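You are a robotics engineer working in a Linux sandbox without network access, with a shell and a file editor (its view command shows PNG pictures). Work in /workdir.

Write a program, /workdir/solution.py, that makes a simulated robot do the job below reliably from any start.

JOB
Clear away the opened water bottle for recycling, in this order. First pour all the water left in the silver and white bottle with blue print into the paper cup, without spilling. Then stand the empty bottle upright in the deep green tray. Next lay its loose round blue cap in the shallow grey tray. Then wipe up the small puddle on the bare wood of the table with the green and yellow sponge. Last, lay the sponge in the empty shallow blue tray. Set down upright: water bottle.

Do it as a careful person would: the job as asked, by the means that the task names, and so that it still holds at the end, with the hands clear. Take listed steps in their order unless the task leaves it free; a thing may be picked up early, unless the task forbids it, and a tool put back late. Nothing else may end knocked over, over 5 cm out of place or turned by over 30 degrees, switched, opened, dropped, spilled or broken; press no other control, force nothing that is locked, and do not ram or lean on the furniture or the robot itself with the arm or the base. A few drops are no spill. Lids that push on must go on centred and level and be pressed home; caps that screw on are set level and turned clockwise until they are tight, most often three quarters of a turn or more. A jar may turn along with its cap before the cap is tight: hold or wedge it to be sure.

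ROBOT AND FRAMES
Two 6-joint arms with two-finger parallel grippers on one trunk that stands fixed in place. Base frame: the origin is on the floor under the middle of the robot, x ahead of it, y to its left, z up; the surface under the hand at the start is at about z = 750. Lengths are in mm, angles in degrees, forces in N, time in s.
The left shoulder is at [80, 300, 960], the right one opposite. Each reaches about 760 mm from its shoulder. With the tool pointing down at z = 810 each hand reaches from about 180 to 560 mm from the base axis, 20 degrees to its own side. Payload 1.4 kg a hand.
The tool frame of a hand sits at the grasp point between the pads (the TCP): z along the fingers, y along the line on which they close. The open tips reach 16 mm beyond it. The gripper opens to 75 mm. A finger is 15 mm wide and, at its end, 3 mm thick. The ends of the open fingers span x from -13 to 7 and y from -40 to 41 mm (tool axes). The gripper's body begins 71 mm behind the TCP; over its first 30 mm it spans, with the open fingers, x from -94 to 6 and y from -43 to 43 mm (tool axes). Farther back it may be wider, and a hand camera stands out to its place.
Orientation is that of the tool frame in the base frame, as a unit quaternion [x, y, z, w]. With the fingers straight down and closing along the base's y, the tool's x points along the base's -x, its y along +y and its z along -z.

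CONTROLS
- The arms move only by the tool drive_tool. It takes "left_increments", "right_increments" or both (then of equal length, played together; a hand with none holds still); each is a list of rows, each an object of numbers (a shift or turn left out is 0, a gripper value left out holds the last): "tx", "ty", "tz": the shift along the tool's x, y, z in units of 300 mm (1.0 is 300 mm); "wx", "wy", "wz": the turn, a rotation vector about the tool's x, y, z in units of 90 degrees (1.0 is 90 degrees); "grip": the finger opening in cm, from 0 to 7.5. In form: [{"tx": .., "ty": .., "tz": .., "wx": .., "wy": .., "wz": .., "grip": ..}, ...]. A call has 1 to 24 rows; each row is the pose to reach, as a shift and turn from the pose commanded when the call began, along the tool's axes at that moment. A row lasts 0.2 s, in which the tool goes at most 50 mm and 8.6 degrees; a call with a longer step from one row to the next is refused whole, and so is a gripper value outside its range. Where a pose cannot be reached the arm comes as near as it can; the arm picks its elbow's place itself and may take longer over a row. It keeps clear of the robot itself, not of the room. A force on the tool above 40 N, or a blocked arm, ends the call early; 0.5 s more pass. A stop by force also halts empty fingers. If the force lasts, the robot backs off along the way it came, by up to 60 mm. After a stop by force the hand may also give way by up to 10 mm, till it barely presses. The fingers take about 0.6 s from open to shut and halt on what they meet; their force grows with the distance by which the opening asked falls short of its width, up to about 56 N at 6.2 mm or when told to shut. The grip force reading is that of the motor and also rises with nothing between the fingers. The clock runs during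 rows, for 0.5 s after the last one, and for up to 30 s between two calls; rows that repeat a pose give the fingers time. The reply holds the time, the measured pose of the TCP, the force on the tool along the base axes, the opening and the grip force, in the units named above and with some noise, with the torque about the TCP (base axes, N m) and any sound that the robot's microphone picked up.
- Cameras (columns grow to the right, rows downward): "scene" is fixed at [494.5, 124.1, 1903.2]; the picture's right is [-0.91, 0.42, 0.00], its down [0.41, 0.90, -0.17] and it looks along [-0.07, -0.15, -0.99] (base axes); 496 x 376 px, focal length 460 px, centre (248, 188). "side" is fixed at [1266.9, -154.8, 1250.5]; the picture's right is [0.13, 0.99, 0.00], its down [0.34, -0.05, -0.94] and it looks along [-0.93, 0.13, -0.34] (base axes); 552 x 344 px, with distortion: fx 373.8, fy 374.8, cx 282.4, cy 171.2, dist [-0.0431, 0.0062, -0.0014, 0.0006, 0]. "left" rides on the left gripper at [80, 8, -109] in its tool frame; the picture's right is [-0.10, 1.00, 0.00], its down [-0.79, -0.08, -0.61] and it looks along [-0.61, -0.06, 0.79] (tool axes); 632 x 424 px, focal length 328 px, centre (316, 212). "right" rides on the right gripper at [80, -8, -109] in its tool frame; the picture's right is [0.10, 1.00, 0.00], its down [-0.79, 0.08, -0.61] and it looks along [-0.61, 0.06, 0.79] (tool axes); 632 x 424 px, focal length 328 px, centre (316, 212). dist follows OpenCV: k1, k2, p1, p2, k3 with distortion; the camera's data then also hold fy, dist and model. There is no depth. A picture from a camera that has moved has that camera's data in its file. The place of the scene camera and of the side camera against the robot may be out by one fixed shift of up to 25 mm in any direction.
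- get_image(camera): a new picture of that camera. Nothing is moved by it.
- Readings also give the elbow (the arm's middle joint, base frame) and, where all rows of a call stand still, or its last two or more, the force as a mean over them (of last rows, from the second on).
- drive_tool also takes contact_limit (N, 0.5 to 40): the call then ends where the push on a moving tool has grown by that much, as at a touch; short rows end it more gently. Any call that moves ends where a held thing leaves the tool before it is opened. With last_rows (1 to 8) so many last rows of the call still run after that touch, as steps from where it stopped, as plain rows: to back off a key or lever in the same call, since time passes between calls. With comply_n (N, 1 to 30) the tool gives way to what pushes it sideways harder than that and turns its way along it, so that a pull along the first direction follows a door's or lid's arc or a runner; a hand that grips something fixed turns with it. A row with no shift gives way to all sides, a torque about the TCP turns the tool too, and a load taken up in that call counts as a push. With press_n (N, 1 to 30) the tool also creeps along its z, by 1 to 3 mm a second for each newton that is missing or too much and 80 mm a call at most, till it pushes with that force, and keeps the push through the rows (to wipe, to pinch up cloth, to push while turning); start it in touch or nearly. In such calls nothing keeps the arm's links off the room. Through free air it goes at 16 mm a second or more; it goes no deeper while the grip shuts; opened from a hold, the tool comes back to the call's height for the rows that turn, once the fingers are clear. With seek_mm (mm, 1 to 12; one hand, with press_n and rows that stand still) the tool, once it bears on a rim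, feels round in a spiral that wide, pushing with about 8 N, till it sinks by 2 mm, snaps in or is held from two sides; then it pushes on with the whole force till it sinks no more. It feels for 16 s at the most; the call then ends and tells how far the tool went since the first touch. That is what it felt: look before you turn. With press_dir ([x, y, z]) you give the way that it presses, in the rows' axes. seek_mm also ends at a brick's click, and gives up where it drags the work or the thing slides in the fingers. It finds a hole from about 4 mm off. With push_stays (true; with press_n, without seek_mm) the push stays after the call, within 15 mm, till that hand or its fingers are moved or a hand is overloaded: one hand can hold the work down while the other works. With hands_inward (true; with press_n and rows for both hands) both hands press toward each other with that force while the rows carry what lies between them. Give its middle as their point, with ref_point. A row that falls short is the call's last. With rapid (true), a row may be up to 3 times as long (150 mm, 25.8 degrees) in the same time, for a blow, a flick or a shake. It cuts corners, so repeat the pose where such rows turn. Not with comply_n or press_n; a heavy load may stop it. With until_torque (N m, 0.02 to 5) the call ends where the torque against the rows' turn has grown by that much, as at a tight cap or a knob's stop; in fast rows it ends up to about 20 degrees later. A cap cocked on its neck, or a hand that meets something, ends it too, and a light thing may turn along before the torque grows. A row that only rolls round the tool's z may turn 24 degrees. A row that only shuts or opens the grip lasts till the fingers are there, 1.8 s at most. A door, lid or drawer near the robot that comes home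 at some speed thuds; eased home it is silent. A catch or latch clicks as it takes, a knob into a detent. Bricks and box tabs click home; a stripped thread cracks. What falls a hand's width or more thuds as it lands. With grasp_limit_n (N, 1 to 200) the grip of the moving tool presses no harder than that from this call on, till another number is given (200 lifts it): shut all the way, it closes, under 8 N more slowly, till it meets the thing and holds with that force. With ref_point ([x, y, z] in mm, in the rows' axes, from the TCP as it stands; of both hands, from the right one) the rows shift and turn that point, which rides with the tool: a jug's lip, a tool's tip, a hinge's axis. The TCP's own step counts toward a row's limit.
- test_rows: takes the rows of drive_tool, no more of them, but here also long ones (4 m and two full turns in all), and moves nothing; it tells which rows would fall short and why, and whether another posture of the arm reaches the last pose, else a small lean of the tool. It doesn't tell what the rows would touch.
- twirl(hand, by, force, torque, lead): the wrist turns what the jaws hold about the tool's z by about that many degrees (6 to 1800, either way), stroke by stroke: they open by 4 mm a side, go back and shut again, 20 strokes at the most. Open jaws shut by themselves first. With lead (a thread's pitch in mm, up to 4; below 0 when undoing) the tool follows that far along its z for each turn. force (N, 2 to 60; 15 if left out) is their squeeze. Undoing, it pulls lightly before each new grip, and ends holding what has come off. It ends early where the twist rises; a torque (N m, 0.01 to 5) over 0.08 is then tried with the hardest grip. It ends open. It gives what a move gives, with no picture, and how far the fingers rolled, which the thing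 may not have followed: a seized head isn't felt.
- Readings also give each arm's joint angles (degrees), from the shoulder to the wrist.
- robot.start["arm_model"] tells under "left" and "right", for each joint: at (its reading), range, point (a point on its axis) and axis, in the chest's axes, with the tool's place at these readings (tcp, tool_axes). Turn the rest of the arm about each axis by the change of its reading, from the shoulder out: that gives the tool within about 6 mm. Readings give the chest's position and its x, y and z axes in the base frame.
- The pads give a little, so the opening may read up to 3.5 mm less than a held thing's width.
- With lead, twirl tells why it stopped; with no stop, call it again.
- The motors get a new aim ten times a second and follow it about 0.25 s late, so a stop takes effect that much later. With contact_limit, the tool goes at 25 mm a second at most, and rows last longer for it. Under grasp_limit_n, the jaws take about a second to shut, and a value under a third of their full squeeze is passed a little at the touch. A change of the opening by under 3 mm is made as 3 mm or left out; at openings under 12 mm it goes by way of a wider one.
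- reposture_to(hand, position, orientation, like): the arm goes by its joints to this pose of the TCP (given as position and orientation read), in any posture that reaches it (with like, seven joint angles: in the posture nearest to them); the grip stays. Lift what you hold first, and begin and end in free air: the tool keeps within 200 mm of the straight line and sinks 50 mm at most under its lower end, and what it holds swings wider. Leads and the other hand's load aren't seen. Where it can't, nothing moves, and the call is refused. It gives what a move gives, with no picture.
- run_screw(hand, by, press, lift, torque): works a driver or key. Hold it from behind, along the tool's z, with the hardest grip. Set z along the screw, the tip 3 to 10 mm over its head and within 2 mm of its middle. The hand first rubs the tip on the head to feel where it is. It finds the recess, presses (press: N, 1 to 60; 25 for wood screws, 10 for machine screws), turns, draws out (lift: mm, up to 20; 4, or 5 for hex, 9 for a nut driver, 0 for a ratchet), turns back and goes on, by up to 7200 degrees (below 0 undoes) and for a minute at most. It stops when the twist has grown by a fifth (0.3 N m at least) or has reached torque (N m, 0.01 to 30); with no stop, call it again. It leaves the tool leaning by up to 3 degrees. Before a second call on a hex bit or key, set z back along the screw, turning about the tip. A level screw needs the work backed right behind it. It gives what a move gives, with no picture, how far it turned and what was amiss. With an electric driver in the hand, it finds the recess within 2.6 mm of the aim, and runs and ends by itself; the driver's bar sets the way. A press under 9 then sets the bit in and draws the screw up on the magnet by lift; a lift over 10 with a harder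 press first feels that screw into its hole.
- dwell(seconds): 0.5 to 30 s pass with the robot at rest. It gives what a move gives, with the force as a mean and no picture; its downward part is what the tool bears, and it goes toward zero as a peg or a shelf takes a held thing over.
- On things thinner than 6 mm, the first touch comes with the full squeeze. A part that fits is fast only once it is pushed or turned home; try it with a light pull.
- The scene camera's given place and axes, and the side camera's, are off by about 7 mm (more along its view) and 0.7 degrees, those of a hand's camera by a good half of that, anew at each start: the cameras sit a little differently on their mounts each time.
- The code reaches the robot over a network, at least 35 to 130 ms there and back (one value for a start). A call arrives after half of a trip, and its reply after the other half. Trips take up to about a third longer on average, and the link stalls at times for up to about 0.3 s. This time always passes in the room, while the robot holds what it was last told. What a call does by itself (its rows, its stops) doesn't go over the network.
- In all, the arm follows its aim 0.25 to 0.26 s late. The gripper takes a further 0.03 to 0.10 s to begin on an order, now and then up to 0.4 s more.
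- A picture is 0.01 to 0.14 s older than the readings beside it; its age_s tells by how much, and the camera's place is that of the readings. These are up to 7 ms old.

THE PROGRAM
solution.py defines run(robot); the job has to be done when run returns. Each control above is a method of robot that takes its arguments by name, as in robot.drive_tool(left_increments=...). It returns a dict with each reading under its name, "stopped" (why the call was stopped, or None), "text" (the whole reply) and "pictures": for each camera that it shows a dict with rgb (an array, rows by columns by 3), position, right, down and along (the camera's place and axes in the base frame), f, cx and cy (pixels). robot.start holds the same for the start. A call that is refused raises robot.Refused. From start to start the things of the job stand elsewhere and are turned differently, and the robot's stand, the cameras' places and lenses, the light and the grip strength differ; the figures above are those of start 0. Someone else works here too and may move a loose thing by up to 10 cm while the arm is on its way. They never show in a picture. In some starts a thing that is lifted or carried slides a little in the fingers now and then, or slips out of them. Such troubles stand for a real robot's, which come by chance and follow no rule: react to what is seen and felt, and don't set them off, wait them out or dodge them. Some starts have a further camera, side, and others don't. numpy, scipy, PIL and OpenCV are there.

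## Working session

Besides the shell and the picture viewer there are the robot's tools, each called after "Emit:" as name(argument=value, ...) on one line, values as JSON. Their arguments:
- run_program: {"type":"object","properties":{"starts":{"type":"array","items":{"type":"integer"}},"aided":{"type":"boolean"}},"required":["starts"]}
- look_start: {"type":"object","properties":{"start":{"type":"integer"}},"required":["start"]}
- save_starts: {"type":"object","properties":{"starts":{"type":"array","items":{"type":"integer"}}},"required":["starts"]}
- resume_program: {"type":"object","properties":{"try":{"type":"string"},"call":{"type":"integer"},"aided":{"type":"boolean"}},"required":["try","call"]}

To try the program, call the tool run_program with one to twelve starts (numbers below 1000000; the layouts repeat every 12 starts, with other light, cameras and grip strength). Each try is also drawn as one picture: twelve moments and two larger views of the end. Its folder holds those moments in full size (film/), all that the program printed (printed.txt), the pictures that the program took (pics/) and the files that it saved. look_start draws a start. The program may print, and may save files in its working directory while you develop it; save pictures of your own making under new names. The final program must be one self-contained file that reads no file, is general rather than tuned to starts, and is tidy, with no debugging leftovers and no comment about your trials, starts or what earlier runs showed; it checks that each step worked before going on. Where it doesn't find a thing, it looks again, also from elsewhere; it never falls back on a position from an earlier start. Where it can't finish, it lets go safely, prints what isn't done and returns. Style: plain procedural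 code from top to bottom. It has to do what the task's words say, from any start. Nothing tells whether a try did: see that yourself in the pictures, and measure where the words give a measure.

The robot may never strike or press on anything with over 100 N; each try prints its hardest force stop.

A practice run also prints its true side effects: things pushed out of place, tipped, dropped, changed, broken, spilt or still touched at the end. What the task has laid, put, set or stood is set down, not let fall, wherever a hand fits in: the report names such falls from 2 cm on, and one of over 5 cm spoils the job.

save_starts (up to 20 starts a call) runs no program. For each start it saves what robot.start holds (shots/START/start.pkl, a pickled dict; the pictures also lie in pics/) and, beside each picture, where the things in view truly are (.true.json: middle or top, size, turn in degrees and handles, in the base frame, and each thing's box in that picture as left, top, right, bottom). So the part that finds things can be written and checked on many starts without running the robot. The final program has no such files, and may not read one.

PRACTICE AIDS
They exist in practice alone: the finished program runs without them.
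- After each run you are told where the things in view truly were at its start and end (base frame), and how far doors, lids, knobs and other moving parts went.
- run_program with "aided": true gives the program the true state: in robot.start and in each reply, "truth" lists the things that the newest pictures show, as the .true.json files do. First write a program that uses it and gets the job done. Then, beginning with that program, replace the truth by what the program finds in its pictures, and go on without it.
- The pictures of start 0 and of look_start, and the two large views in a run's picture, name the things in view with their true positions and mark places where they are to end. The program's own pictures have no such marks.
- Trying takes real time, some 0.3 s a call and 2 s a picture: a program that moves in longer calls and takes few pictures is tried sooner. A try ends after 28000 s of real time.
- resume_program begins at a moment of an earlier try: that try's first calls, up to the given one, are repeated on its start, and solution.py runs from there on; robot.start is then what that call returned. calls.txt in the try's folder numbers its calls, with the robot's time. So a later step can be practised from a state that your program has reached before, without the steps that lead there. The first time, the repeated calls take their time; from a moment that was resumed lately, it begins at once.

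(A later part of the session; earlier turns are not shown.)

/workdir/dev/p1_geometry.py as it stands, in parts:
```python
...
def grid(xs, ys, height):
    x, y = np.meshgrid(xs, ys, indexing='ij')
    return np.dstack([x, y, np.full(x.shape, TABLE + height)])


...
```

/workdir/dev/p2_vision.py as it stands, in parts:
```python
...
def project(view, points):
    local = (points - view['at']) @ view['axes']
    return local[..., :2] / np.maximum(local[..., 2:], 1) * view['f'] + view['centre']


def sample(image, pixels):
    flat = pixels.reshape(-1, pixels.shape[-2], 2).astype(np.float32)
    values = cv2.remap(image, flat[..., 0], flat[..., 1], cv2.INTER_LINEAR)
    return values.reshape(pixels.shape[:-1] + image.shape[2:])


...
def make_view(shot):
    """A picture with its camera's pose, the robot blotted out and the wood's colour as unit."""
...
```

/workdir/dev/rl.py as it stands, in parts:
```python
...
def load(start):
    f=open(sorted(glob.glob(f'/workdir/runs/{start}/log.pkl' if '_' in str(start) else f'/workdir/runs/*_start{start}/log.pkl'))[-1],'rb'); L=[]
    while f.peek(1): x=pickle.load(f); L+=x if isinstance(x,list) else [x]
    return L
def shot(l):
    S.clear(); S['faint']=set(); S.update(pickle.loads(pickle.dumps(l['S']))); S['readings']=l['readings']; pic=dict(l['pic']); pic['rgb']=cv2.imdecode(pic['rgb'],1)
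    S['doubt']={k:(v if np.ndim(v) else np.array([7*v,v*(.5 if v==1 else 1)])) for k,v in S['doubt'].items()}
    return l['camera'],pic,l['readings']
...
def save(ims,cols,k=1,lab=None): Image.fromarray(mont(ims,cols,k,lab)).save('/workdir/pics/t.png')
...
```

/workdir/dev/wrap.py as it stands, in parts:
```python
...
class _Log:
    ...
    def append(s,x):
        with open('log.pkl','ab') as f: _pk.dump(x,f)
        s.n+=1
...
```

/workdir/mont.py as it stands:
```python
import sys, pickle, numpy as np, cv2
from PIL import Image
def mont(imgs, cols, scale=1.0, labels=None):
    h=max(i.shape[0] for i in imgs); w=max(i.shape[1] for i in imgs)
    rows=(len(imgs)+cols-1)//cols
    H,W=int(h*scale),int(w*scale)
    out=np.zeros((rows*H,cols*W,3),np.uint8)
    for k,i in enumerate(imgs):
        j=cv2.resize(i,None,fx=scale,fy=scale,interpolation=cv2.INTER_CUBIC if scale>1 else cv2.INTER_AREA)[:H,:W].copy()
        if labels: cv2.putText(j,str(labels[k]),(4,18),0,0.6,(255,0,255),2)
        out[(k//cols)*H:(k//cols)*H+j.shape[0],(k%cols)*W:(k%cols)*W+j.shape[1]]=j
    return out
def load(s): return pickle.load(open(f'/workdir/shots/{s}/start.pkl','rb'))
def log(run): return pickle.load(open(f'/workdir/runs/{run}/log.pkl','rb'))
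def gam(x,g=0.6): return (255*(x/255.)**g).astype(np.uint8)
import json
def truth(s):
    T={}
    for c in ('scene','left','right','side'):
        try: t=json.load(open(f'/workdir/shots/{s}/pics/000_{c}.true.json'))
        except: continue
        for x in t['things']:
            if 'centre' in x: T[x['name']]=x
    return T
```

Emit:
run_program(starts=[300,301,302,303,304,305,306,307,308,309,310,311])

```text
start 300: the program ran to its end; ended at 318 s after 267 calls; force stops 0; side effects: none; picture: runs/014_start300/film.png
truly, at the start (base frame, mm): water can middle [579.0, 146.0, 840.0], turned -147.0 degrees; paper cup middle [475.0, 46.0, 806.0], turned -175.0 degrees; green dice tray top [531.0, 292.0, 752.0], turned -11.0 degrees; water can cap middle [410.0, -100.0, 758.0], turned -90.0 degrees; grey plate tray top [599.0, -306.0, 752.0], turned -94.0 degrees; sponge middle [390.0, -242.0, 766.0]; blue card tray top [421.0, -358.0, 752.0], turned 177.0 degrees; blue card tray middle [421.0, -358.0, 755.0], turned 87.0 degrees; green dice tray middle [531.0, 292.0, 764.0], turned -101.0 degrees; grey plate tray middle [599.0, -306.0, 756.0], turned 176.0 degrees; round power plug middle [710.0, -235.0, 755.0], turned 90.0 degrees; laminated guide board middle [707.0, 330.0, 752.0], turned 180.0 degrees; white charging plug middle [711.0, -435.0, 754.0], turned 90.0 degrees; black touchscreen wallet middle [716.0, -137.0, 756.0], turned -169.0 degrees; chip card reader middle [700.0, -516.0, 771.0], turned -180.0 degrees; orange opening pick middle [727.0, -104.0, 751.0], turned 176.0 degrees
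truly, at the end (base frame, mm): water can middle [535.0, 291.0, 842.0], turned -123.0 degrees; paper cup middle [475.0, 46.0, 806.0], turned -175.0 degrees; green dice tray top [531.0, 292.0, 752.0], turned -11.0 degrees; water can cap middle [600.0, -306.0, 760.0], turned -118.0 degrees; grey plate tray top [599.0, -306.0, 752.0], turned -94.0 degrees; sponge middle [422.0, -356.0, 768.0]; blue card tray top [423.0, -358.0, 752.0], turned 177.0 degrees; spray bottle trigger middle [410.0, -738.0, 975.0], turned to -0.0 degrees (shut 0.0, open 20.0); blue card tray middle [423.0, -358.0, 755.0], turned 87.0 degrees; spray bottle middle [410.0, -775.0, 885.0], turned -90.0 degrees
truly, parts that move: spray bottle trigger turns from 0 (shut) to 20 (open) degrees: -0 at the start, -0 to -0 on the way, -0 at the end; cased miner fan turns from 0 (shut) to 360 (open) degrees: 0 at the start, 0 to 0 on the way, 0 at the end; touchscreen wallet side button slides from 0 (shut) to 0 (open) mm: -0 at the start, -0 to -0 on the way, -0 at the end; wallet ok key slides from 0 (shut) to 1 (open) mm: -0 at the start, -0 to -0 on the way, -0 at the end
call 266 All done.

start 301: the program ran to its end; ended at 352 s after 288 calls; force stops 0; side effects: none; picture: runs/014_start301/film.png
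truly, at the start (base frame, mm): water can middle [443.0, 144.0, 840.0], turned 125.0 degrees; paper cup middle [579.0, 118.0, 806.0], turned -88.0 degrees; green dice tray top [485.0, 362.0, 752.0], turned -92.0 degrees; water can cap middle [410.0, 0.0, 758.0], turned -90.0 degrees; grey plate tray top [596.0, -233.0, 752.0], turned 97.0 degrees; sponge middle [393.0, -96.0, 766.0]; blue card tray top [464.0, -269.0, 752.0], turned -126.0 degrees; blue card tray middle [464.0, -269.0, 755.0], turned 144.0 degrees; green dice tray middle [485.0, 362.0, 764.0], turned 178.0 degrees; grey plate tray middle [596.0, -233.0, 756.0], turned 7.0 degrees; white charging plug middle [711.0, -335.0, 754.0], turned 90.0 degrees; chip card reader middle [700.0, -416.0, 771.0], turned -180.0 degrees; spray bottle trigger middle [410.0, -638.0, 975.0], turned to -0.0 degrees (shut 0.0, open 20.0); laminated guide board middle [707.0, 430.0, 752.0], turned 180.0 degrees; rubber stamp middle [660.0, -530.0, 790.0], turned -90.0 degrees; round power plug middle [710.0, -135.0, 755.0], turned 90.0 degrees
truly, at the end (base frame, mm): water can middle [493.0, 356.0, 842.0], turned 139.0 degrees; paper cup middle [579.0, 118.0, 806.0], turned -88.0 degrees; green dice tray top [485.0, 362.0, 752.0], turned -92.0 degrees; water can cap middle [597.0, -234.0, 760.0], turned -122.0 degrees; grey plate tray top [596.0, -233.0, 752.0], turned 97.0 degrees; sponge middle [463.0, -267.0, 768.0]; blue card tray top [463.0, -269.0, 752.0], turned -125.0 degrees; spray bottle trigger middle [410.0, -638.0, 975.0], turned to -0.0 degrees (shut 0.0, open 20.0); spray bottle middle [410.0, -675.0, 885.0], turned -90.0 degrees; green dice tray middle [485.0, 362.0, 764.0], turned 178.0 degrees
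truly, parts that move: spray bottle trigger turns from 0 (shut) to 20 (open) degrees: -0 at the start, -0 to -0 on the way, -0 at the end; touchscreen wallet side button slides from 0 (shut) to 0 (open) mm: -0 at the start, -0 to -0 on the way, -0 at the end; cased miner fan turns from 0 (shut) to 360 (open) degrees: 0 at the start, 0 to 0 on the way, 0 at the end
call 287 All done.

start 302: the program ran to its end; ended at 320 s after 269 calls; force stops 0; side effects: none; picture: runs/014_start302/film.png
truly, at the start (base frame, mm): water can middle [547.0, 147.0, 840.0], turned 50.0 degrees; paper cup middle [507.0, -10.0, 806.0], turned 90.0 degrees; green dice tray top [447.0, 283.0, 752.0], turned 178.0 degrees; water can cap middle [360.0, -50.0, 758.0], turned -90.0 degrees; grey plate tray top [540.0, -250.0, 752.0], turned 0.0 degrees; sponge middle [374.0, -151.0, 766.0]; blue card tray top [379.0, -327.0, 752.0], turned -88.0 degrees; blue card tray middle [379.0, -327.0, 755.0], turned -178.0 degrees; green dice tray middle [447.0, 283.0, 764.0], turned 88.0 degrees; grey plate tray middle [540.0, -250.0, 756.0], turned -90.0 degrees; laminated guide board middle [657.0, 380.0, 752.0], turned 180.0 degrees; white charging plug middle [661.0, -385.0, 754.0], turned 90.0 degrees; round power plug middle [660.0, -185.0, 755.0], turned 90.0 degrees; chip card reader middle [650.0, -466.0, 771.0], turned -180.0 degrees; touchscreen wallet side button middle [631.0, -57.0, 757.0], slid to -0.0 (shut 0.0, open 0.0); black touchscreen wallet middle [666.0, -87.0, 756.0], turned -169.0 degrees
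truly, at the end (base frame, mm): water can middle [457.0, 278.0, 842.0], turned 73.0 degrees; paper cup middle [507.0, -10.0, 806.0], turned 90.0 degrees; green dice tray top [447.0, 283.0, 752.0], turned 178.0 degrees; water can cap middle [541.0, -251.0, 760.0], turned -76.0 degrees; grey plate tray top [540.0, -250.0, 752.0], turned 0.0 degrees; sponge middle [379.0, -331.0, 768.0]; blue card tray top [379.0, -331.0, 752.0], turned -88.0 degrees; spray bottle trigger middle [360.0, -688.0, 975.0], turned to -0.0 degrees (shut 0.0, open 20.0); spray bottle middle [360.0, -725.0, 885.0], turned -90.0 degrees; blue card tray middle [379.0, -331.0, 755.0], turned -178.0 degrees; green dice tray middle [447.0, 283.0, 764.0], turned 88.0 degrees
truly, parts that move: touchscreen wallet side button slides from 0 (shut) to 0 (open) mm: -0 at the start, -0 to -0 on the way, -0 at the end; spray bottle trigger turns from 0 (shut) to 20 (open) degrees: -0 at the start, -0 to -0 on the way, -0 at the end; cased miner fan turns from 0 (shut) to 360 (open) degrees: 0 at the start, 0 to 0 on the way, 0 at the end
call 268 All done.

start 303: the program ran to its end; ended at 403 s after 325 calls; force stops 0; side effects: none; picture: runs/014_start303/film.png
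truly, at the start (base frame, mm): water can middle [442.0, 3.0, 840.0], turned -13.0 degrees; paper cup middle [594.0, -19.0, 806.0], turned 27.0 degrees; green dice tray top [459.0, 250.0, 752.0], turned -83.0 degrees; water can cap middle [410.0, -100.0, 758.0], turned -90.0 degrees; grey plate tray top [590.0, -300.0, 752.0], turned 0.0 degrees; sponge middle [430.0, -201.0, 766.0]; blue card tray top [416.0, -355.0, 752.0], turned 10.0 degrees; blue card tray middle [416.0, -355.0, 755.0], turned -80.0 degrees; green dice tray middle [459.0, 250.0, 764.0], turned -173.0 degrees; grey plate tray middle [590.0, -300.0, 756.0], turned -90.0 degrees; laminated guide board middle [707.0, 330.0, 752.0], turned 180.0 degrees; round power plug middle [710.0, -235.0, 755.0], turned 90.0 degrees; white charging plug middle [711.0, -435.0, 754.0], turned 90.0 degrees; black touchscreen wallet middle [716.0, -137.0, 756.0], turned -169.0 degrees; chip card reader middle [700.0, -516.0, 771.0], turned -180.0 degrees; steel punching block middle [730.0, 520.0, 761.0], turned 180.0 degrees
truly, at the end (base frame, mm): water can middle [460.0, 238.0, 842.0], turned 25.0 degrees; paper cup middle [594.0, -19.0, 806.0], turned 27.0 degrees; green dice tray top [459.0, 250.0, 752.0], turned -83.0 degrees; water can cap middle [589.0, -301.0, 760.0], turned -51.0 degrees; grey plate tray top [590.0, -300.0, 752.0], turned 0.0 degrees; sponge middle [416.0, -351.0, 768.0]; blue card tray top [415.0, -354.0, 752.0], turned 11.0 degrees; spray bottle trigger middle [410.0, -738.0, 975.0], turned to -0.0 degrees (shut 0.0, open 20.0); blue card tray middle [415.0, -354.0, 755.0], turned -79.0 degrees; spray bottle middle [410.0, -775.0, 885.0], turned -90.0 degrees
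truly, parts that move: spray bottle trigger turns from 0 (shut) to 20 (open) degrees: -0 at the start, -0 to -0 on the way, -0 at the end; cased miner fan turns from 0 (shut) to 360 (open) degrees: 0 at the start, 0 to 0 on the way, 0 at the end
call 324 All done.

start 304: the program ran to its end; ended at 326 s after 278 calls; force stops 0; side effects: none; picture: runs/014_start304/film.png
truly, at the start (base frame, mm): water can middle [513.0, 222.0, 840.0], turned -108.0 degrees; paper cup middle [526.0, 63.0, 806.0], turned 114.0 degrees; green dice tray top [453.0, 364.0, 752.0], turned 87.0 degrees; water can cap middle [410.0, 0.0, 758.0], turned -90.0 degrees; grey plate tray top [587.0, -300.0, 752.0], turned 3.0 degrees; sponge middle [407.0, -127.0, 766.0]; blue card tray top [443.0, -319.0, 752.0], turned -73.0 degrees; blue card tray middle [443.0, -319.0, 755.0], turned -163.0 degrees; green dice tray middle [453.0, 364.0, 764.0], turned -3.0 degrees; grey plate tray middle [587.0, -300.0, 756.0], turned -87.0 degrees; white charging plug middle [711.0, -335.0, 754.0], turned 90.0 degrees; chip card reader middle [700.0, -416.0, 771.0], turned -180.0 degrees; spray bottle trigger middle [410.0, -638.0, 975.0], turned to -0.0 degrees (shut 0.0, open 20.0); laminated guide board middle [707.0, 430.0, 752.0], turned 180.0 degrees; rubber stamp middle [660.0, -530.0, 790.0], turned -90.0 degrees; round power plug middle [710.0, -135.0, 755.0], turned 90.0 degrees
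truly, at the end (base frame, mm): water can middle [455.0, 368.0, 842.0], turned -107.0 degrees; paper cup middle [526.0, 63.0, 806.0], turned 114.0 degrees; green dice tray top [453.0, 364.0, 752.0], turned 87.0 degrees; water can cap middle [587.0, -301.0, 760.0], turned -154.0 degrees; grey plate tray top [587.0, -300.0, 752.0], turned 3.0 degrees; sponge middle [446.0, -323.0, 768.0]; blue card tray top [444.0, -322.0, 752.0], turned -73.0 degrees; spray bottle trigger middle [410.0, -638.0, 975.0], turned to -0.0 degrees (shut 0.0, open 20.0); spray bottle middle [410.0, -675.0, 885.0], turned -90.0 degrees; green dice tray middle [453.0, 364.0, 764.0], turned -3.0 degrees; blue card tray middle [444.0, -322.0, 755.0], turned -163.0 degrees
truly, parts that move: spray bottle trigger turns from 0 (shut) to 20 (open) degrees: -0 at the start, -0 to -0 on the way, -0 at the end; touchscreen wallet side button slides from 0 (shut) to 0 (open) mm: -0 at the start, -0 to -0 on the way, -0 at the end; cased miner fan turns from 0 (shut) to 360 (open) degrees: 0 at the start, 0 to 0 on the way, 0 at the end
call 277 All done.

start 305: the program ran to its end; ended at 428 s after 348 calls; force stops 0; side effects: none; picture: runs/014_start305/film.png
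truly, at the start (base frame, mm): water can middle [421.0, 177.0, 840.0], turned -29.0 degrees; paper cup middle [553.0, -1.0, 806.0], turned 1.0 degrees; green dice tray top [438.0, 396.0, 752.0], turned 45.0 degrees; water can cap middle [410.0, -50.0, 758.0], turned -90.0 degrees; grey plate tray top [600.0, -264.0, 752.0], turned 96.0 degrees; sponge middle [454.0, -245.0, 766.0]; blue card tray top [557.0, -401.0, 752.0], turned 88.0 degrees; green dice tray middle [438.0, 396.0, 764.0], turned -45.0 degrees; blue card tray middle [557.0, -401.0, 755.0], turned -2.0 degrees; grey plate tray middle [600.0, -264.0, 756.0], turned 6.0 degrees; laminated guide board middle [707.0, 380.0, 752.0], turned 180.0 degrees; white charging plug middle [711.0, -385.0, 754.0], turned 90.0 degrees; round power plug middle [710.0, -185.0, 755.0], turned 90.0 degrees; chip card reader middle [700.0, -466.0, 771.0], turned -180.0 degrees; spray bottle trigger middle [410.0, -688.0, 975.0], turned to -0.0 degrees (shut 0.0, open 20.0); rubber stamp middle [660.0, -580.0, 790.0], turned -90.0 degrees
truly, at the end (base frame, mm): water can middle [438.0, 394.0, 842.0], turned 64.0 degrees; paper cup middle [553.0, -1.0, 806.0], turned 1.0 degrees; green dice tray top [438.0, 396.0, 752.0], turned 45.0 degrees; water can cap middle [597.0, -264.0, 760.0], turned -93.0 degrees; grey plate tray top [599.0, -264.0, 752.0], turned 96.0 degrees; sponge middle [555.0, -405.0, 768.0]; blue card tray top [557.0, -404.0, 752.0], turned 89.0 degrees; spray bottle trigger middle [410.0, -688.0, 975.0], turned to -0.0 degrees (shut 0.0, open 20.0); green dice tray middle [438.0, 396.0, 764.0], turned -45.0 degrees; spray bottle middle [410.0, -725.0, 885.0], turned -90.0 degrees
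truly, parts that move: spray bottle trigger turns from 0 (shut) to 20 (open) degrees: -0 at the start, -0 to -0 on the way, -0 at the end; cased miner fan turns from 0 (shut) to 360 (open) degrees: 0 at the start, 0 to 0 on the way, 0 at the end
call 45 pour: the bottle has shifted too far in the fingers
call 347 All done.

start 306: the program ran to its end; ended at 343 s after 289 calls; force stops 0; side effects: none; picture: runs/014_start306/film.png
truly, at the start (base frame, mm): water can middle [449.0, 90.0, 840.0], turned 64.0 degrees; paper cup middle [599.0, 23.0, 806.0], turned -50.0 degrees; green dice tray top [456.0, 302.0, 752.0], turned -177.0 degrees; water can cap middle [410.0, -100.0, 758.0], turned -90.0 degrees; grey plate tray top [594.0, -363.0, 752.0], turned 100.0 degrees; sponge middle [445.0, -260.0, 766.0]; blue card tray top [446.0, -433.0, 752.0], turned -144.0 degrees; green dice tray middle [456.0, 302.0, 764.0], turned 93.0 degrees; blue card tray middle [446.0, -433.0, 755.0], turned 127.0 degrees; grey plate tray middle [594.0, -363.0, 756.0], turned 10.0 degrees; laminated guide board middle [707.0, 330.0, 752.0], turned 180.0 degrees; round power plug middle [710.0, -235.0, 755.0], turned 90.0 degrees; white charging plug middle [711.0, -435.0, 754.0], turned 90.0 degrees; black touchscreen wallet middle [716.0, -137.0, 756.0], turned -169.0 degrees; chip card reader middle [700.0, -516.0, 771.0], turned -180.0 degrees; steel punching block middle [730.0, 520.0, 761.0], turned 180.0 degrees
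truly, at the end (base frame, mm): water can middle [455.0, 301.0, 842.0], turned 114.0 degrees; paper cup middle [599.0, 23.0, 806.0], turned -50.0 degrees; green dice tray top [456.0, 302.0, 752.0], turned -177.0 degrees; water can cap middle [597.0, -363.0, 760.0], turned -128.0 degrees; grey plate tray top [594.0, -363.0, 752.0], turned 100.0 degrees; sponge middle [446.0, -431.0, 768.0]; blue card tray top [447.0, -432.0, 752.0], turned -143.0 degrees; spray bottle trigger middle [410.0, -738.0, 975.0], turned to -0.0 degrees (shut 0.0, open 20.0); spray bottle middle [410.0, -775.0, 885.0], turned -90.0 degrees; blue card tray middle [447.0, -432.0, 755.0], turned 127.0 degrees; green dice tray middle [456.0, 302.0, 764.0], turned 93.0 degrees
truly, parts that move: spray bottle trigger turns from 0 (shut) to 20 (open) degrees: -0 at the start, -0 to -0 on the way, -0 at the end; cased miner fan turns from 0 (shut) to 360 (open) degrees: 0 at the start, 0 to 0 on the way, 0 at the end; centre punch tip slides from 0 (shut) to 12 (open) mm: -0 at the start, -0 to -0 on the way, -0 at the end
call 288 All done.

start 307: the program ran to its end; ended at 317 s after 265 calls; force stops 0; side effects: none; picture: runs/014_start307/film.png
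truly, at the start (base frame, mm): water can middle [420.0, 127.0, 840.0], turned 170.0 degrees; paper cup middle [450.0, 21.0, 806.0], turned 162.0 degrees; green dice tray top [411.0, 397.0, 752.0], turned 131.0 degrees; water can cap middle [360.0, -50.0, 758.0], turned -90.0 degrees; grey plate tray top [540.0, -250.0, 752.0], turned 0.0 degrees; sponge middle [340.0, -156.0, 766.0]; blue card tray top [495.0, -380.0, 752.0], turned -178.0 degrees; green dice tray middle [411.0, 397.0, 764.0], turned 41.0 degrees; blue card tray middle [495.0, -380.0, 755.0], turned 92.0 degrees; grey plate tray middle [540.0, -250.0, 756.0], turned -90.0 degrees; laminated guide board middle [657.0, 380.0, 752.0], turned 180.0 degrees; white charging plug middle [661.0, -385.0, 754.0], turned 90.0 degrees; round power plug middle [660.0, -185.0, 755.0], turned 90.0 degrees; chip card reader middle [650.0, -466.0, 771.0], turned -180.0 degrees; touchscreen wallet side button middle [631.0, -57.0, 757.0], slid to -0.0 (shut 0.0, open 0.0); black touchscreen wallet middle [666.0, -87.0, 756.0], turned -169.0 degrees
truly, at the end (base frame, mm): water can middle [416.0, 395.0, 842.0], turned -77.0 degrees; paper cup middle [450.0, 21.0, 806.0], turned 162.0 degrees; green dice tray top [411.0, 397.0, 752.0], turned 131.0 degrees; water can cap middle [542.0, -249.0, 760.0], turned -135.0 degrees; grey plate tray top [540.0, -250.0, 752.0], turned 0.0 degrees; sponge middle [496.0, -378.0, 768.0]; blue card tray top [497.0, -379.0, 752.0], turned -177.0 degrees; spray bottle trigger middle [360.0, -688.0, 975.0], turned to -0.0 degrees (shut 0.0, open 20.0); green dice tray middle [411.0, 397.0, 764.0], turned 41.0 degrees; spray bottle middle [360.0, -725.0, 885.0], turned -90.0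 degrees; blue card tray middle [497.0, -379.0, 755.0], turned 93.0 degrees
truly, parts that move: touchscreen wallet side button slides from 0 (shut) to 0 (open) mm: -0 at the start, -0 to -0 on the way, -0 at the end; spray bottle trigger turns from 0 (shut) to 20 (open) degrees: -0 at the start, -0 to -0 on the way, -0 at the end; cased miner fan turns from 0 (shut) to 360 (open) degrees: 0 at the start, 0 to 0 on the way, 0 at the end
call 264 All done.

start 308: the program ran to its end; ended at 423 s after 332 calls; force stops 0; side effects: none; picture: runs/014_start308/film.png
truly, at the start (base frame, mm): water can middle [482.0, 174.0, 840.0], turned 135.0 degrees; paper cup middle [545.0, 53.0, 806.0], turned 20.0 degrees; green dice tray top [534.0, 339.0, 752.0], turned -91.0 degrees; water can cap middle [410.0, 0.0, 758.0], turned -90.0 degrees; grey plate tray top [546.0, -197.0, 752.0], turned 11.0 degrees; sponge middle [384.0, -151.0, 766.0]; blue card tray top [448.0, -356.0, 752.0], turned -91.0 degrees; blue card tray middle [448.0, -356.0, 755.0], turned 179.0 degrees; green dice tray middle [534.0, 339.0, 764.0], turned 179.0 degrees; grey plate tray middle [546.0, -197.0, 756.0], turned -79.0 degrees; white charging plug middle [711.0, -335.0, 754.0], turned 90.0 degrees; chip card reader middle [700.0, -416.0, 771.0], turned -180.0 degrees; rubber stamp middle [660.0, -530.0, 790.0], turned -90.0 degrees; laminated guide board middle [707.0, 430.0, 752.0], turned 180.0 degrees; round power plug middle [710.0, -135.0, 755.0], turned 90.0 degrees; spray bottle middle [410.0, -675.0, 885.0], turned -90.0 degrees
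truly, at the end (base frame, mm): water can middle [539.0, 337.0, 842.0], turned 157.0 degrees; paper cup middle [545.0, 53.0, 806.0], turned 20.0 degrees; green dice tray top [534.0, 339.0, 752.0], turned -91.0 degrees; water can cap middle [550.0, -198.0, 760.0], turned -101.0 degrees; grey plate tray top [546.0, -197.0, 752.0], turned 11.0 degrees; sponge middle [449.0, -359.0, 768.0]; blue card tray top [447.0, -360.0, 752.0], turned -91.0 degrees; spray bottle trigger middle [410.0, -638.0, 975.0], turned to -0.0 degrees (shut 0.0, open 20.0); spray bottle middle [410.0, -675.0, 885.0], turned -90.0 degrees; blue card tray middle [447.0, -360.0, 755.0], turned 179.0 degrees
truly, parts that move: cased miner fan turns from 0 (shut) to 360 (open) degrees: 0 at the start, 0 to 0 on the way, 0 at the end; spray bottle trigger turns from 0 (shut) to 20 (open) degrees: -0 at the start, -0 to -0 on the way, -0 at the end; wallet ok key slides from 0 (shut) to 1 (open) mm: -0 at the start, -0 to -0 on the way, -0 at the end; wallet down key slides from 0 (shut) to 1 (open) mm: -0 at the start, -0 to -0 on the way, -0 at the end
call 331 All done.

start 309: the program ran to its end; ended at 408 s after 339 calls; force stops 0; side effects: none; picture: runs/014_start309/film.png
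truly, at the start (base frame, mm): water can middle [530.0, 165.0, 840.0], turned 99.0 degrees; paper cup middle [489.0, 0.0, 806.0], turned -21.0 degrees; green dice tray top [465.0, 326.0, 752.0], turned 26.0 degrees; water can cap middle [360.0, -50.0, 758.0], turned -90.0 degrees; grey plate tray top [542.0, -282.0, 752.0], turned -91.0 degrees; sponge middle [382.0, -209.0, 766.0]; blue card tray top [400.0, -425.0, 752.0], turned 105.0 degrees; green dice tray middle [465.0, 326.0, 764.0], turned -64.0 degrees; blue card tray middle [400.0, -425.0, 755.0], turned 15.0 degrees; grey plate tray middle [542.0, -282.0, 756.0], turned 179.0 degrees; laminated guide board middle [657.0, 380.0, 752.0], turned 180.0 degrees; white charging plug middle [661.0, -385.0, 754.0], turned 90.0 degrees; round power plug middle [660.0, -185.0, 755.0], turned 90.0 degrees; chip card reader middle [650.0, -466.0, 771.0], turned -180.0 degrees; touchscreen wallet side button middle [631.0, -57.0, 757.0], slid to -0.0 (shut 0.0, open 0.0); black touchscreen wallet middle [666.0, -87.0, 756.0], turned -169.0 degrees
truly, at the end (base frame, mm): water can middle [475.0, 322.0, 842.0], turned 131.0 degrees; paper cup middle [489.0, 0.0, 806.0], turned -21.0 degrees; green dice tray top [465.0, 326.0, 752.0], turned 26.0 degrees; water can cap middle [545.0, -283.0, 760.0], turned -127.0 degrees; grey plate tray top [542.0, -282.0, 752.0], turned -91.0 degrees; sponge middle [401.0, -428.0, 768.0]; blue card tray top [401.0, -426.0, 752.0], turned 105.0 degrees; spray bottle trigger middle [360.0, -688.0, 975.0], turned to -0.0 degrees (shut 0.0, open 20.0); spray bottle middle [360.0, -725.0, 885.0], turned -90.0 degrees; blue card tray middle [401.0, -426.0, 755.0], turned 15.0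 degrees; green dice tray middle [465.0, 326.0, 764.0], turned -64.0 degrees
truly, parts that move: touchscreen wallet side button slides from 0 (shut) to 0 (open) mm: -0 at the start, -0 to -0 on the way, -0 at the end; spray bottle trigger turns from 0 (shut) to 20 (open) degrees: -0 at the start, -0 to -0 on the way, -0 at the end; cased miner fan turns from 0 (shut) to 360 (open) degrees: 0 at the start, 0 to 0 on the way, 0 at the end
call 338 All done.

start 310: the program ran to its end; ended at 322 s after 274 calls; force stops 0; side effects: none; picture: runs/014_start310/film.png
truly, at the start (base frame, mm): water can middle [555.0, 178.0, 840.0], turned 90.0 degrees; paper cup middle [499.0, 67.0, 806.0], turned -18.0 degrees; green dice tray top [439.0, 357.0, 752.0], turned 99.0 degrees; water can cap middle [410.0, 0.0, 758.0], turned -90.0 degrees; grey plate tray top [590.0, -200.0, 752.0], turned 0.0 degrees; sponge middle [405.0, -127.0, 766.0]; blue card tray top [449.0, -270.0, 752.0], turned 68.0 degrees; blue card tray middle [449.0, -270.0, 755.0], turned -22.0 degrees; green dice tray middle [439.0, 357.0, 764.0], turned 9.0 degrees; grey plate tray middle [590.0, -200.0, 756.0], turned -90.0 degrees; white charging plug middle [711.0, -335.0, 754.0], turned 90.0 degrees; chip card reader middle [700.0, -416.0, 771.0], turned -180.0 degrees; spray bottle trigger middle [410.0, -638.0, 975.0], turned to -0.0 degrees (shut 0.0, open 20.0); rubber stamp middle [660.0, -530.0, 790.0], turned -90.0 degrees; laminated guide board middle [707.0, 430.0, 752.0], turned 180.0 degrees; spray bottle middle [410.0, -675.0, 885.0], turned -90.0 degrees
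truly, at the end (base frame, mm): water can middle [445.0, 355.0, 842.0], turned 141.0 degrees; paper cup middle [499.0, 67.0, 806.0], turned -18.0 degrees; green dice tray top [439.0, 357.0, 752.0], turned 99.0 degrees; water can cap middle [592.0, -201.0, 760.0], turned -120.0 degrees; grey plate tray top [590.0, -200.0, 752.0], turned 0.0 degrees; sponge middle [450.0, -267.0, 768.0]; blue card tray top [449.0, -269.0, 752.0], turned 69.0 degrees; spray bottle trigger middle [410.0, -638.0, 975.0], turned to -0.0 degrees (shut 0.0, open 20.0); spray bottle middle [410.0, -675.0, 885.0], turned -90.0 degrees; green dice tray middle [439.0, 357.0, 764.0], turned 9.0 degrees; blue card tray middle [449.0, -269.0, 755.0], turned -21.0 degrees
truly, parts that move: spray bottle trigger turns from 0 (shut) to 20 (open) degrees: -0 at the start, -0 to -0 on the way, -0 at the end; touchscreen wallet side button slides from 0 (shut) to 0 (open) mm: -0 at the start, -0 to -0 on the way, -0 at the end; cased miner fan turns from 0 (shut) to 360 (open) degrees: 0 at the start, 0 to 0 on the way, 0 at the end
call 273 All done.

start 311: the program ran to its end; ended at 323 s after 273 calls; force stops 0; side effects: none; picture: runs/014_start311/film.png
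truly, at the start (base frame, mm): water can middle [546.0, 230.0, 840.0], turned -78.0 degrees; paper cup middle [511.0, 108.0, 806.0], turned 11.0 degrees; green dice tray top [419.0, 439.0, 752.0], turned -137.0 degrees; water can cap middle [360.0, 0.0, 758.0], turned -90.0 degrees; grey plate tray top [548.0, -220.0, 752.0], turned 2.0 degrees; sponge middle [354.0, -125.0, 766.0]; blue card tray top [385.0, -329.0, 752.0], turned -169.0 degrees; blue card tray middle [385.0, -329.0, 755.0], turned 102.0 degrees; green dice tray middle [419.0, 439.0, 764.0], turned 133.0 degrees; grey plate tray middle [548.0, -220.0, 756.0], turned -88.0 degrees; white charging plug middle [661.0, -335.0, 754.0], turned 90.0 degrees; chip card reader middle [650.0, -416.0, 771.0], turned -180.0 degrees; laminated guide board middle [657.0, 430.0, 752.0], turned 180.0 degrees; rubber stamp middle [610.0, -530.0, 790.0], turned -90.0 degrees; round power plug middle [660.0, -135.0, 755.0], turned 90.0 degrees; spray bottle middle [360.0, -675.0, 885.0], turned -90.0 degrees
truly, at the end (base frame, mm): water can middle [421.0, 439.0, 842.0], turned -10.0 degrees; paper cup middle [511.0, 108.0, 806.0], turned 11.0 degrees; green dice tray top [419.0, 439.0, 752.0], turned -137.0 degrees; water can cap middle [548.0, -222.0, 760.0], turned -136.0 degrees; grey plate tray top [548.0, -220.0, 752.0], turned 2.0 degrees; sponge middle [385.0, -326.0, 768.0]; blue card tray top [386.0, -328.0, 752.0], turned -168.0 degrees; spray bottle trigger middle [360.0, -638.0, 975.0], turned to -0.0 degrees (shut 0.0, open 20.0); spray bottle middle [360.0, -675.0, 885.0], turned -90.0 degrees; green dice tray middle [419.0, 439.0, 764.0], turned 133.0 degrees; blue card tray middle [386.0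, -328.0, 755.0], turned 102.0 degrees
truly, parts that move: spray bottle trigger turns from 0 (shut) to 20 (open) degrees: -0 at the start, -0 to -0 on the way, -0 at the end; cased miner fan turns from 0 (shut) to 360 (open) degrees: 0 at the start, 0 to 0 on the way, 0 at the end; centre punch tip slides from 0 (shut) to 12 (open) mm: -0 at the start, -0 to -0 on the way, -0 at the end
call 272 All done.
```

```bash
cd /workdir && ./py dev/rep.py runs/014* | grep -v "confirm scene\|All done\|load \[" | sed "s/'//g; s/right/r/g; s/scene/s/g" | cut -c1-170; cat > dev/tend.py <<'E'
from rl import *
import os
ims=[];lab=[]
for d in sys.argv[1:]:
    L=load(os.path.basename(d)); sc=[l for l in L if l['camera']=='scene']; c=L[-1]['S']['puddle'].mean(axis=0)
    hand=[l for l in L if l['who']=='wipe/see_water' and l['camera']=='right']
    for l in (sc[1],hand[-1],sc[-1]):
        s=shot(l); v=make_view(s); g=grid(np.arange(c[0]-70,c[0]+70,1.),np.arange(c[1]-70,c[1]+70,1.),0)
        im=sample(v['image'],project(v,g)); ims.append(np.clip((im-.55)/.6*255,0,255).astype(np.uint8)); lab.append(d[-3:]+l['camera'][0])
save(ims,9,1,lab)
E
rm -f pics/t.png; ./py dev/tend.py runs/014*
```

```text
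== 014_start300
  wet [s 385 1.0, r 480 0.94, s 434 1.0, r 0 0.95, s 0 1.0] strokes 4
     look 72 lay_sponge/check_in r sponge+blue tray -> spong MISS
== 014_start301
  wet [s 329 1.0, r 470 0.82, s 338 1.0, r 0 0.88, s 0 1.0] strokes 4
== 014_start302
  wet [s 344 0.99, r 419 0.9, s 355 1.0, r 0 0.91, s 0 1.0] strokes 4
== 014_start303
  wet [s 337 1.0, r 340 0.94, s 372 1.0, r 0 0.95, s 28 1.0, r 13 0.95, s 0 1.0, r 0 0.96, s 0 1.0] strokes 9
== 014_start304
  wet [s 229 0.95, r 360 0.86, s 314 0.96, r 0 0.91, s 0 0.96] strokes 4
== 014_start305
  wet [s 174 0.82, r 346 0.95, s 176 0.9, r 75 0.93, s 0 0.9, r 0 0.96, s 0 0.9] strokes 6
   *** pour: the bottle has shifted too far in the fingers
      ! 230 r stopped in row 2 (r hand): the held thing left the tool; the commanded pose is now the measured one
== 014_start306
  wet [s 32 1.0, s 238 1.0, r 294 0.87, s 239 1.0, r 0 0.88, s 0 1.0] strokes 4
      ! 195 r stopped in row 2 (r hand): the held thing left the tool; the commanded pose is now the measured one
     look 77 lay_sponge/check_in r sponge+blue tray -> spong MISS
== 014_start307
  wet [s 373 1.0, r 396 0.85, s 436 1.0, r 0 0.83, s 0 1.0] strokes 4
     look 72 lay_sponge/check_in r sponge+blue tray -> spong MISS
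== 014_start308
  wet [s 387 1.0, r 473 0.92, s 477 1.0, r 488 0.96, s 374 0.93, r 14 0.9, s 0 1.0, r 0 0.99, s 0 0.96, r 17 0.93, s 0 1.0, r 0 0.98, s 0 0.91, r 14 0.89, s 0 1.0, r 0 0.
     look 16 pour/fetch/stays left bottle ->  MISS
== 014_start309
  wet [s 339 1.0, r 374 0.97, s 367 1.0, r 35 0.95, s 0 1.0, r 40 0.95, s 0 1.0, r 0 0.94, s 0 1.0] strokes 9
== 014_start310
  wet [s 55 0.99, s 253 1.0, r 364 0.96, s 217 1.0, r 0 0.91, s 0 1.0] strokes 4
== 014_start311
  wet [s 379 1.0, r 454 0.85, s 409 1.0, r 0 0.85, s 0 1.0] strokes 4
```

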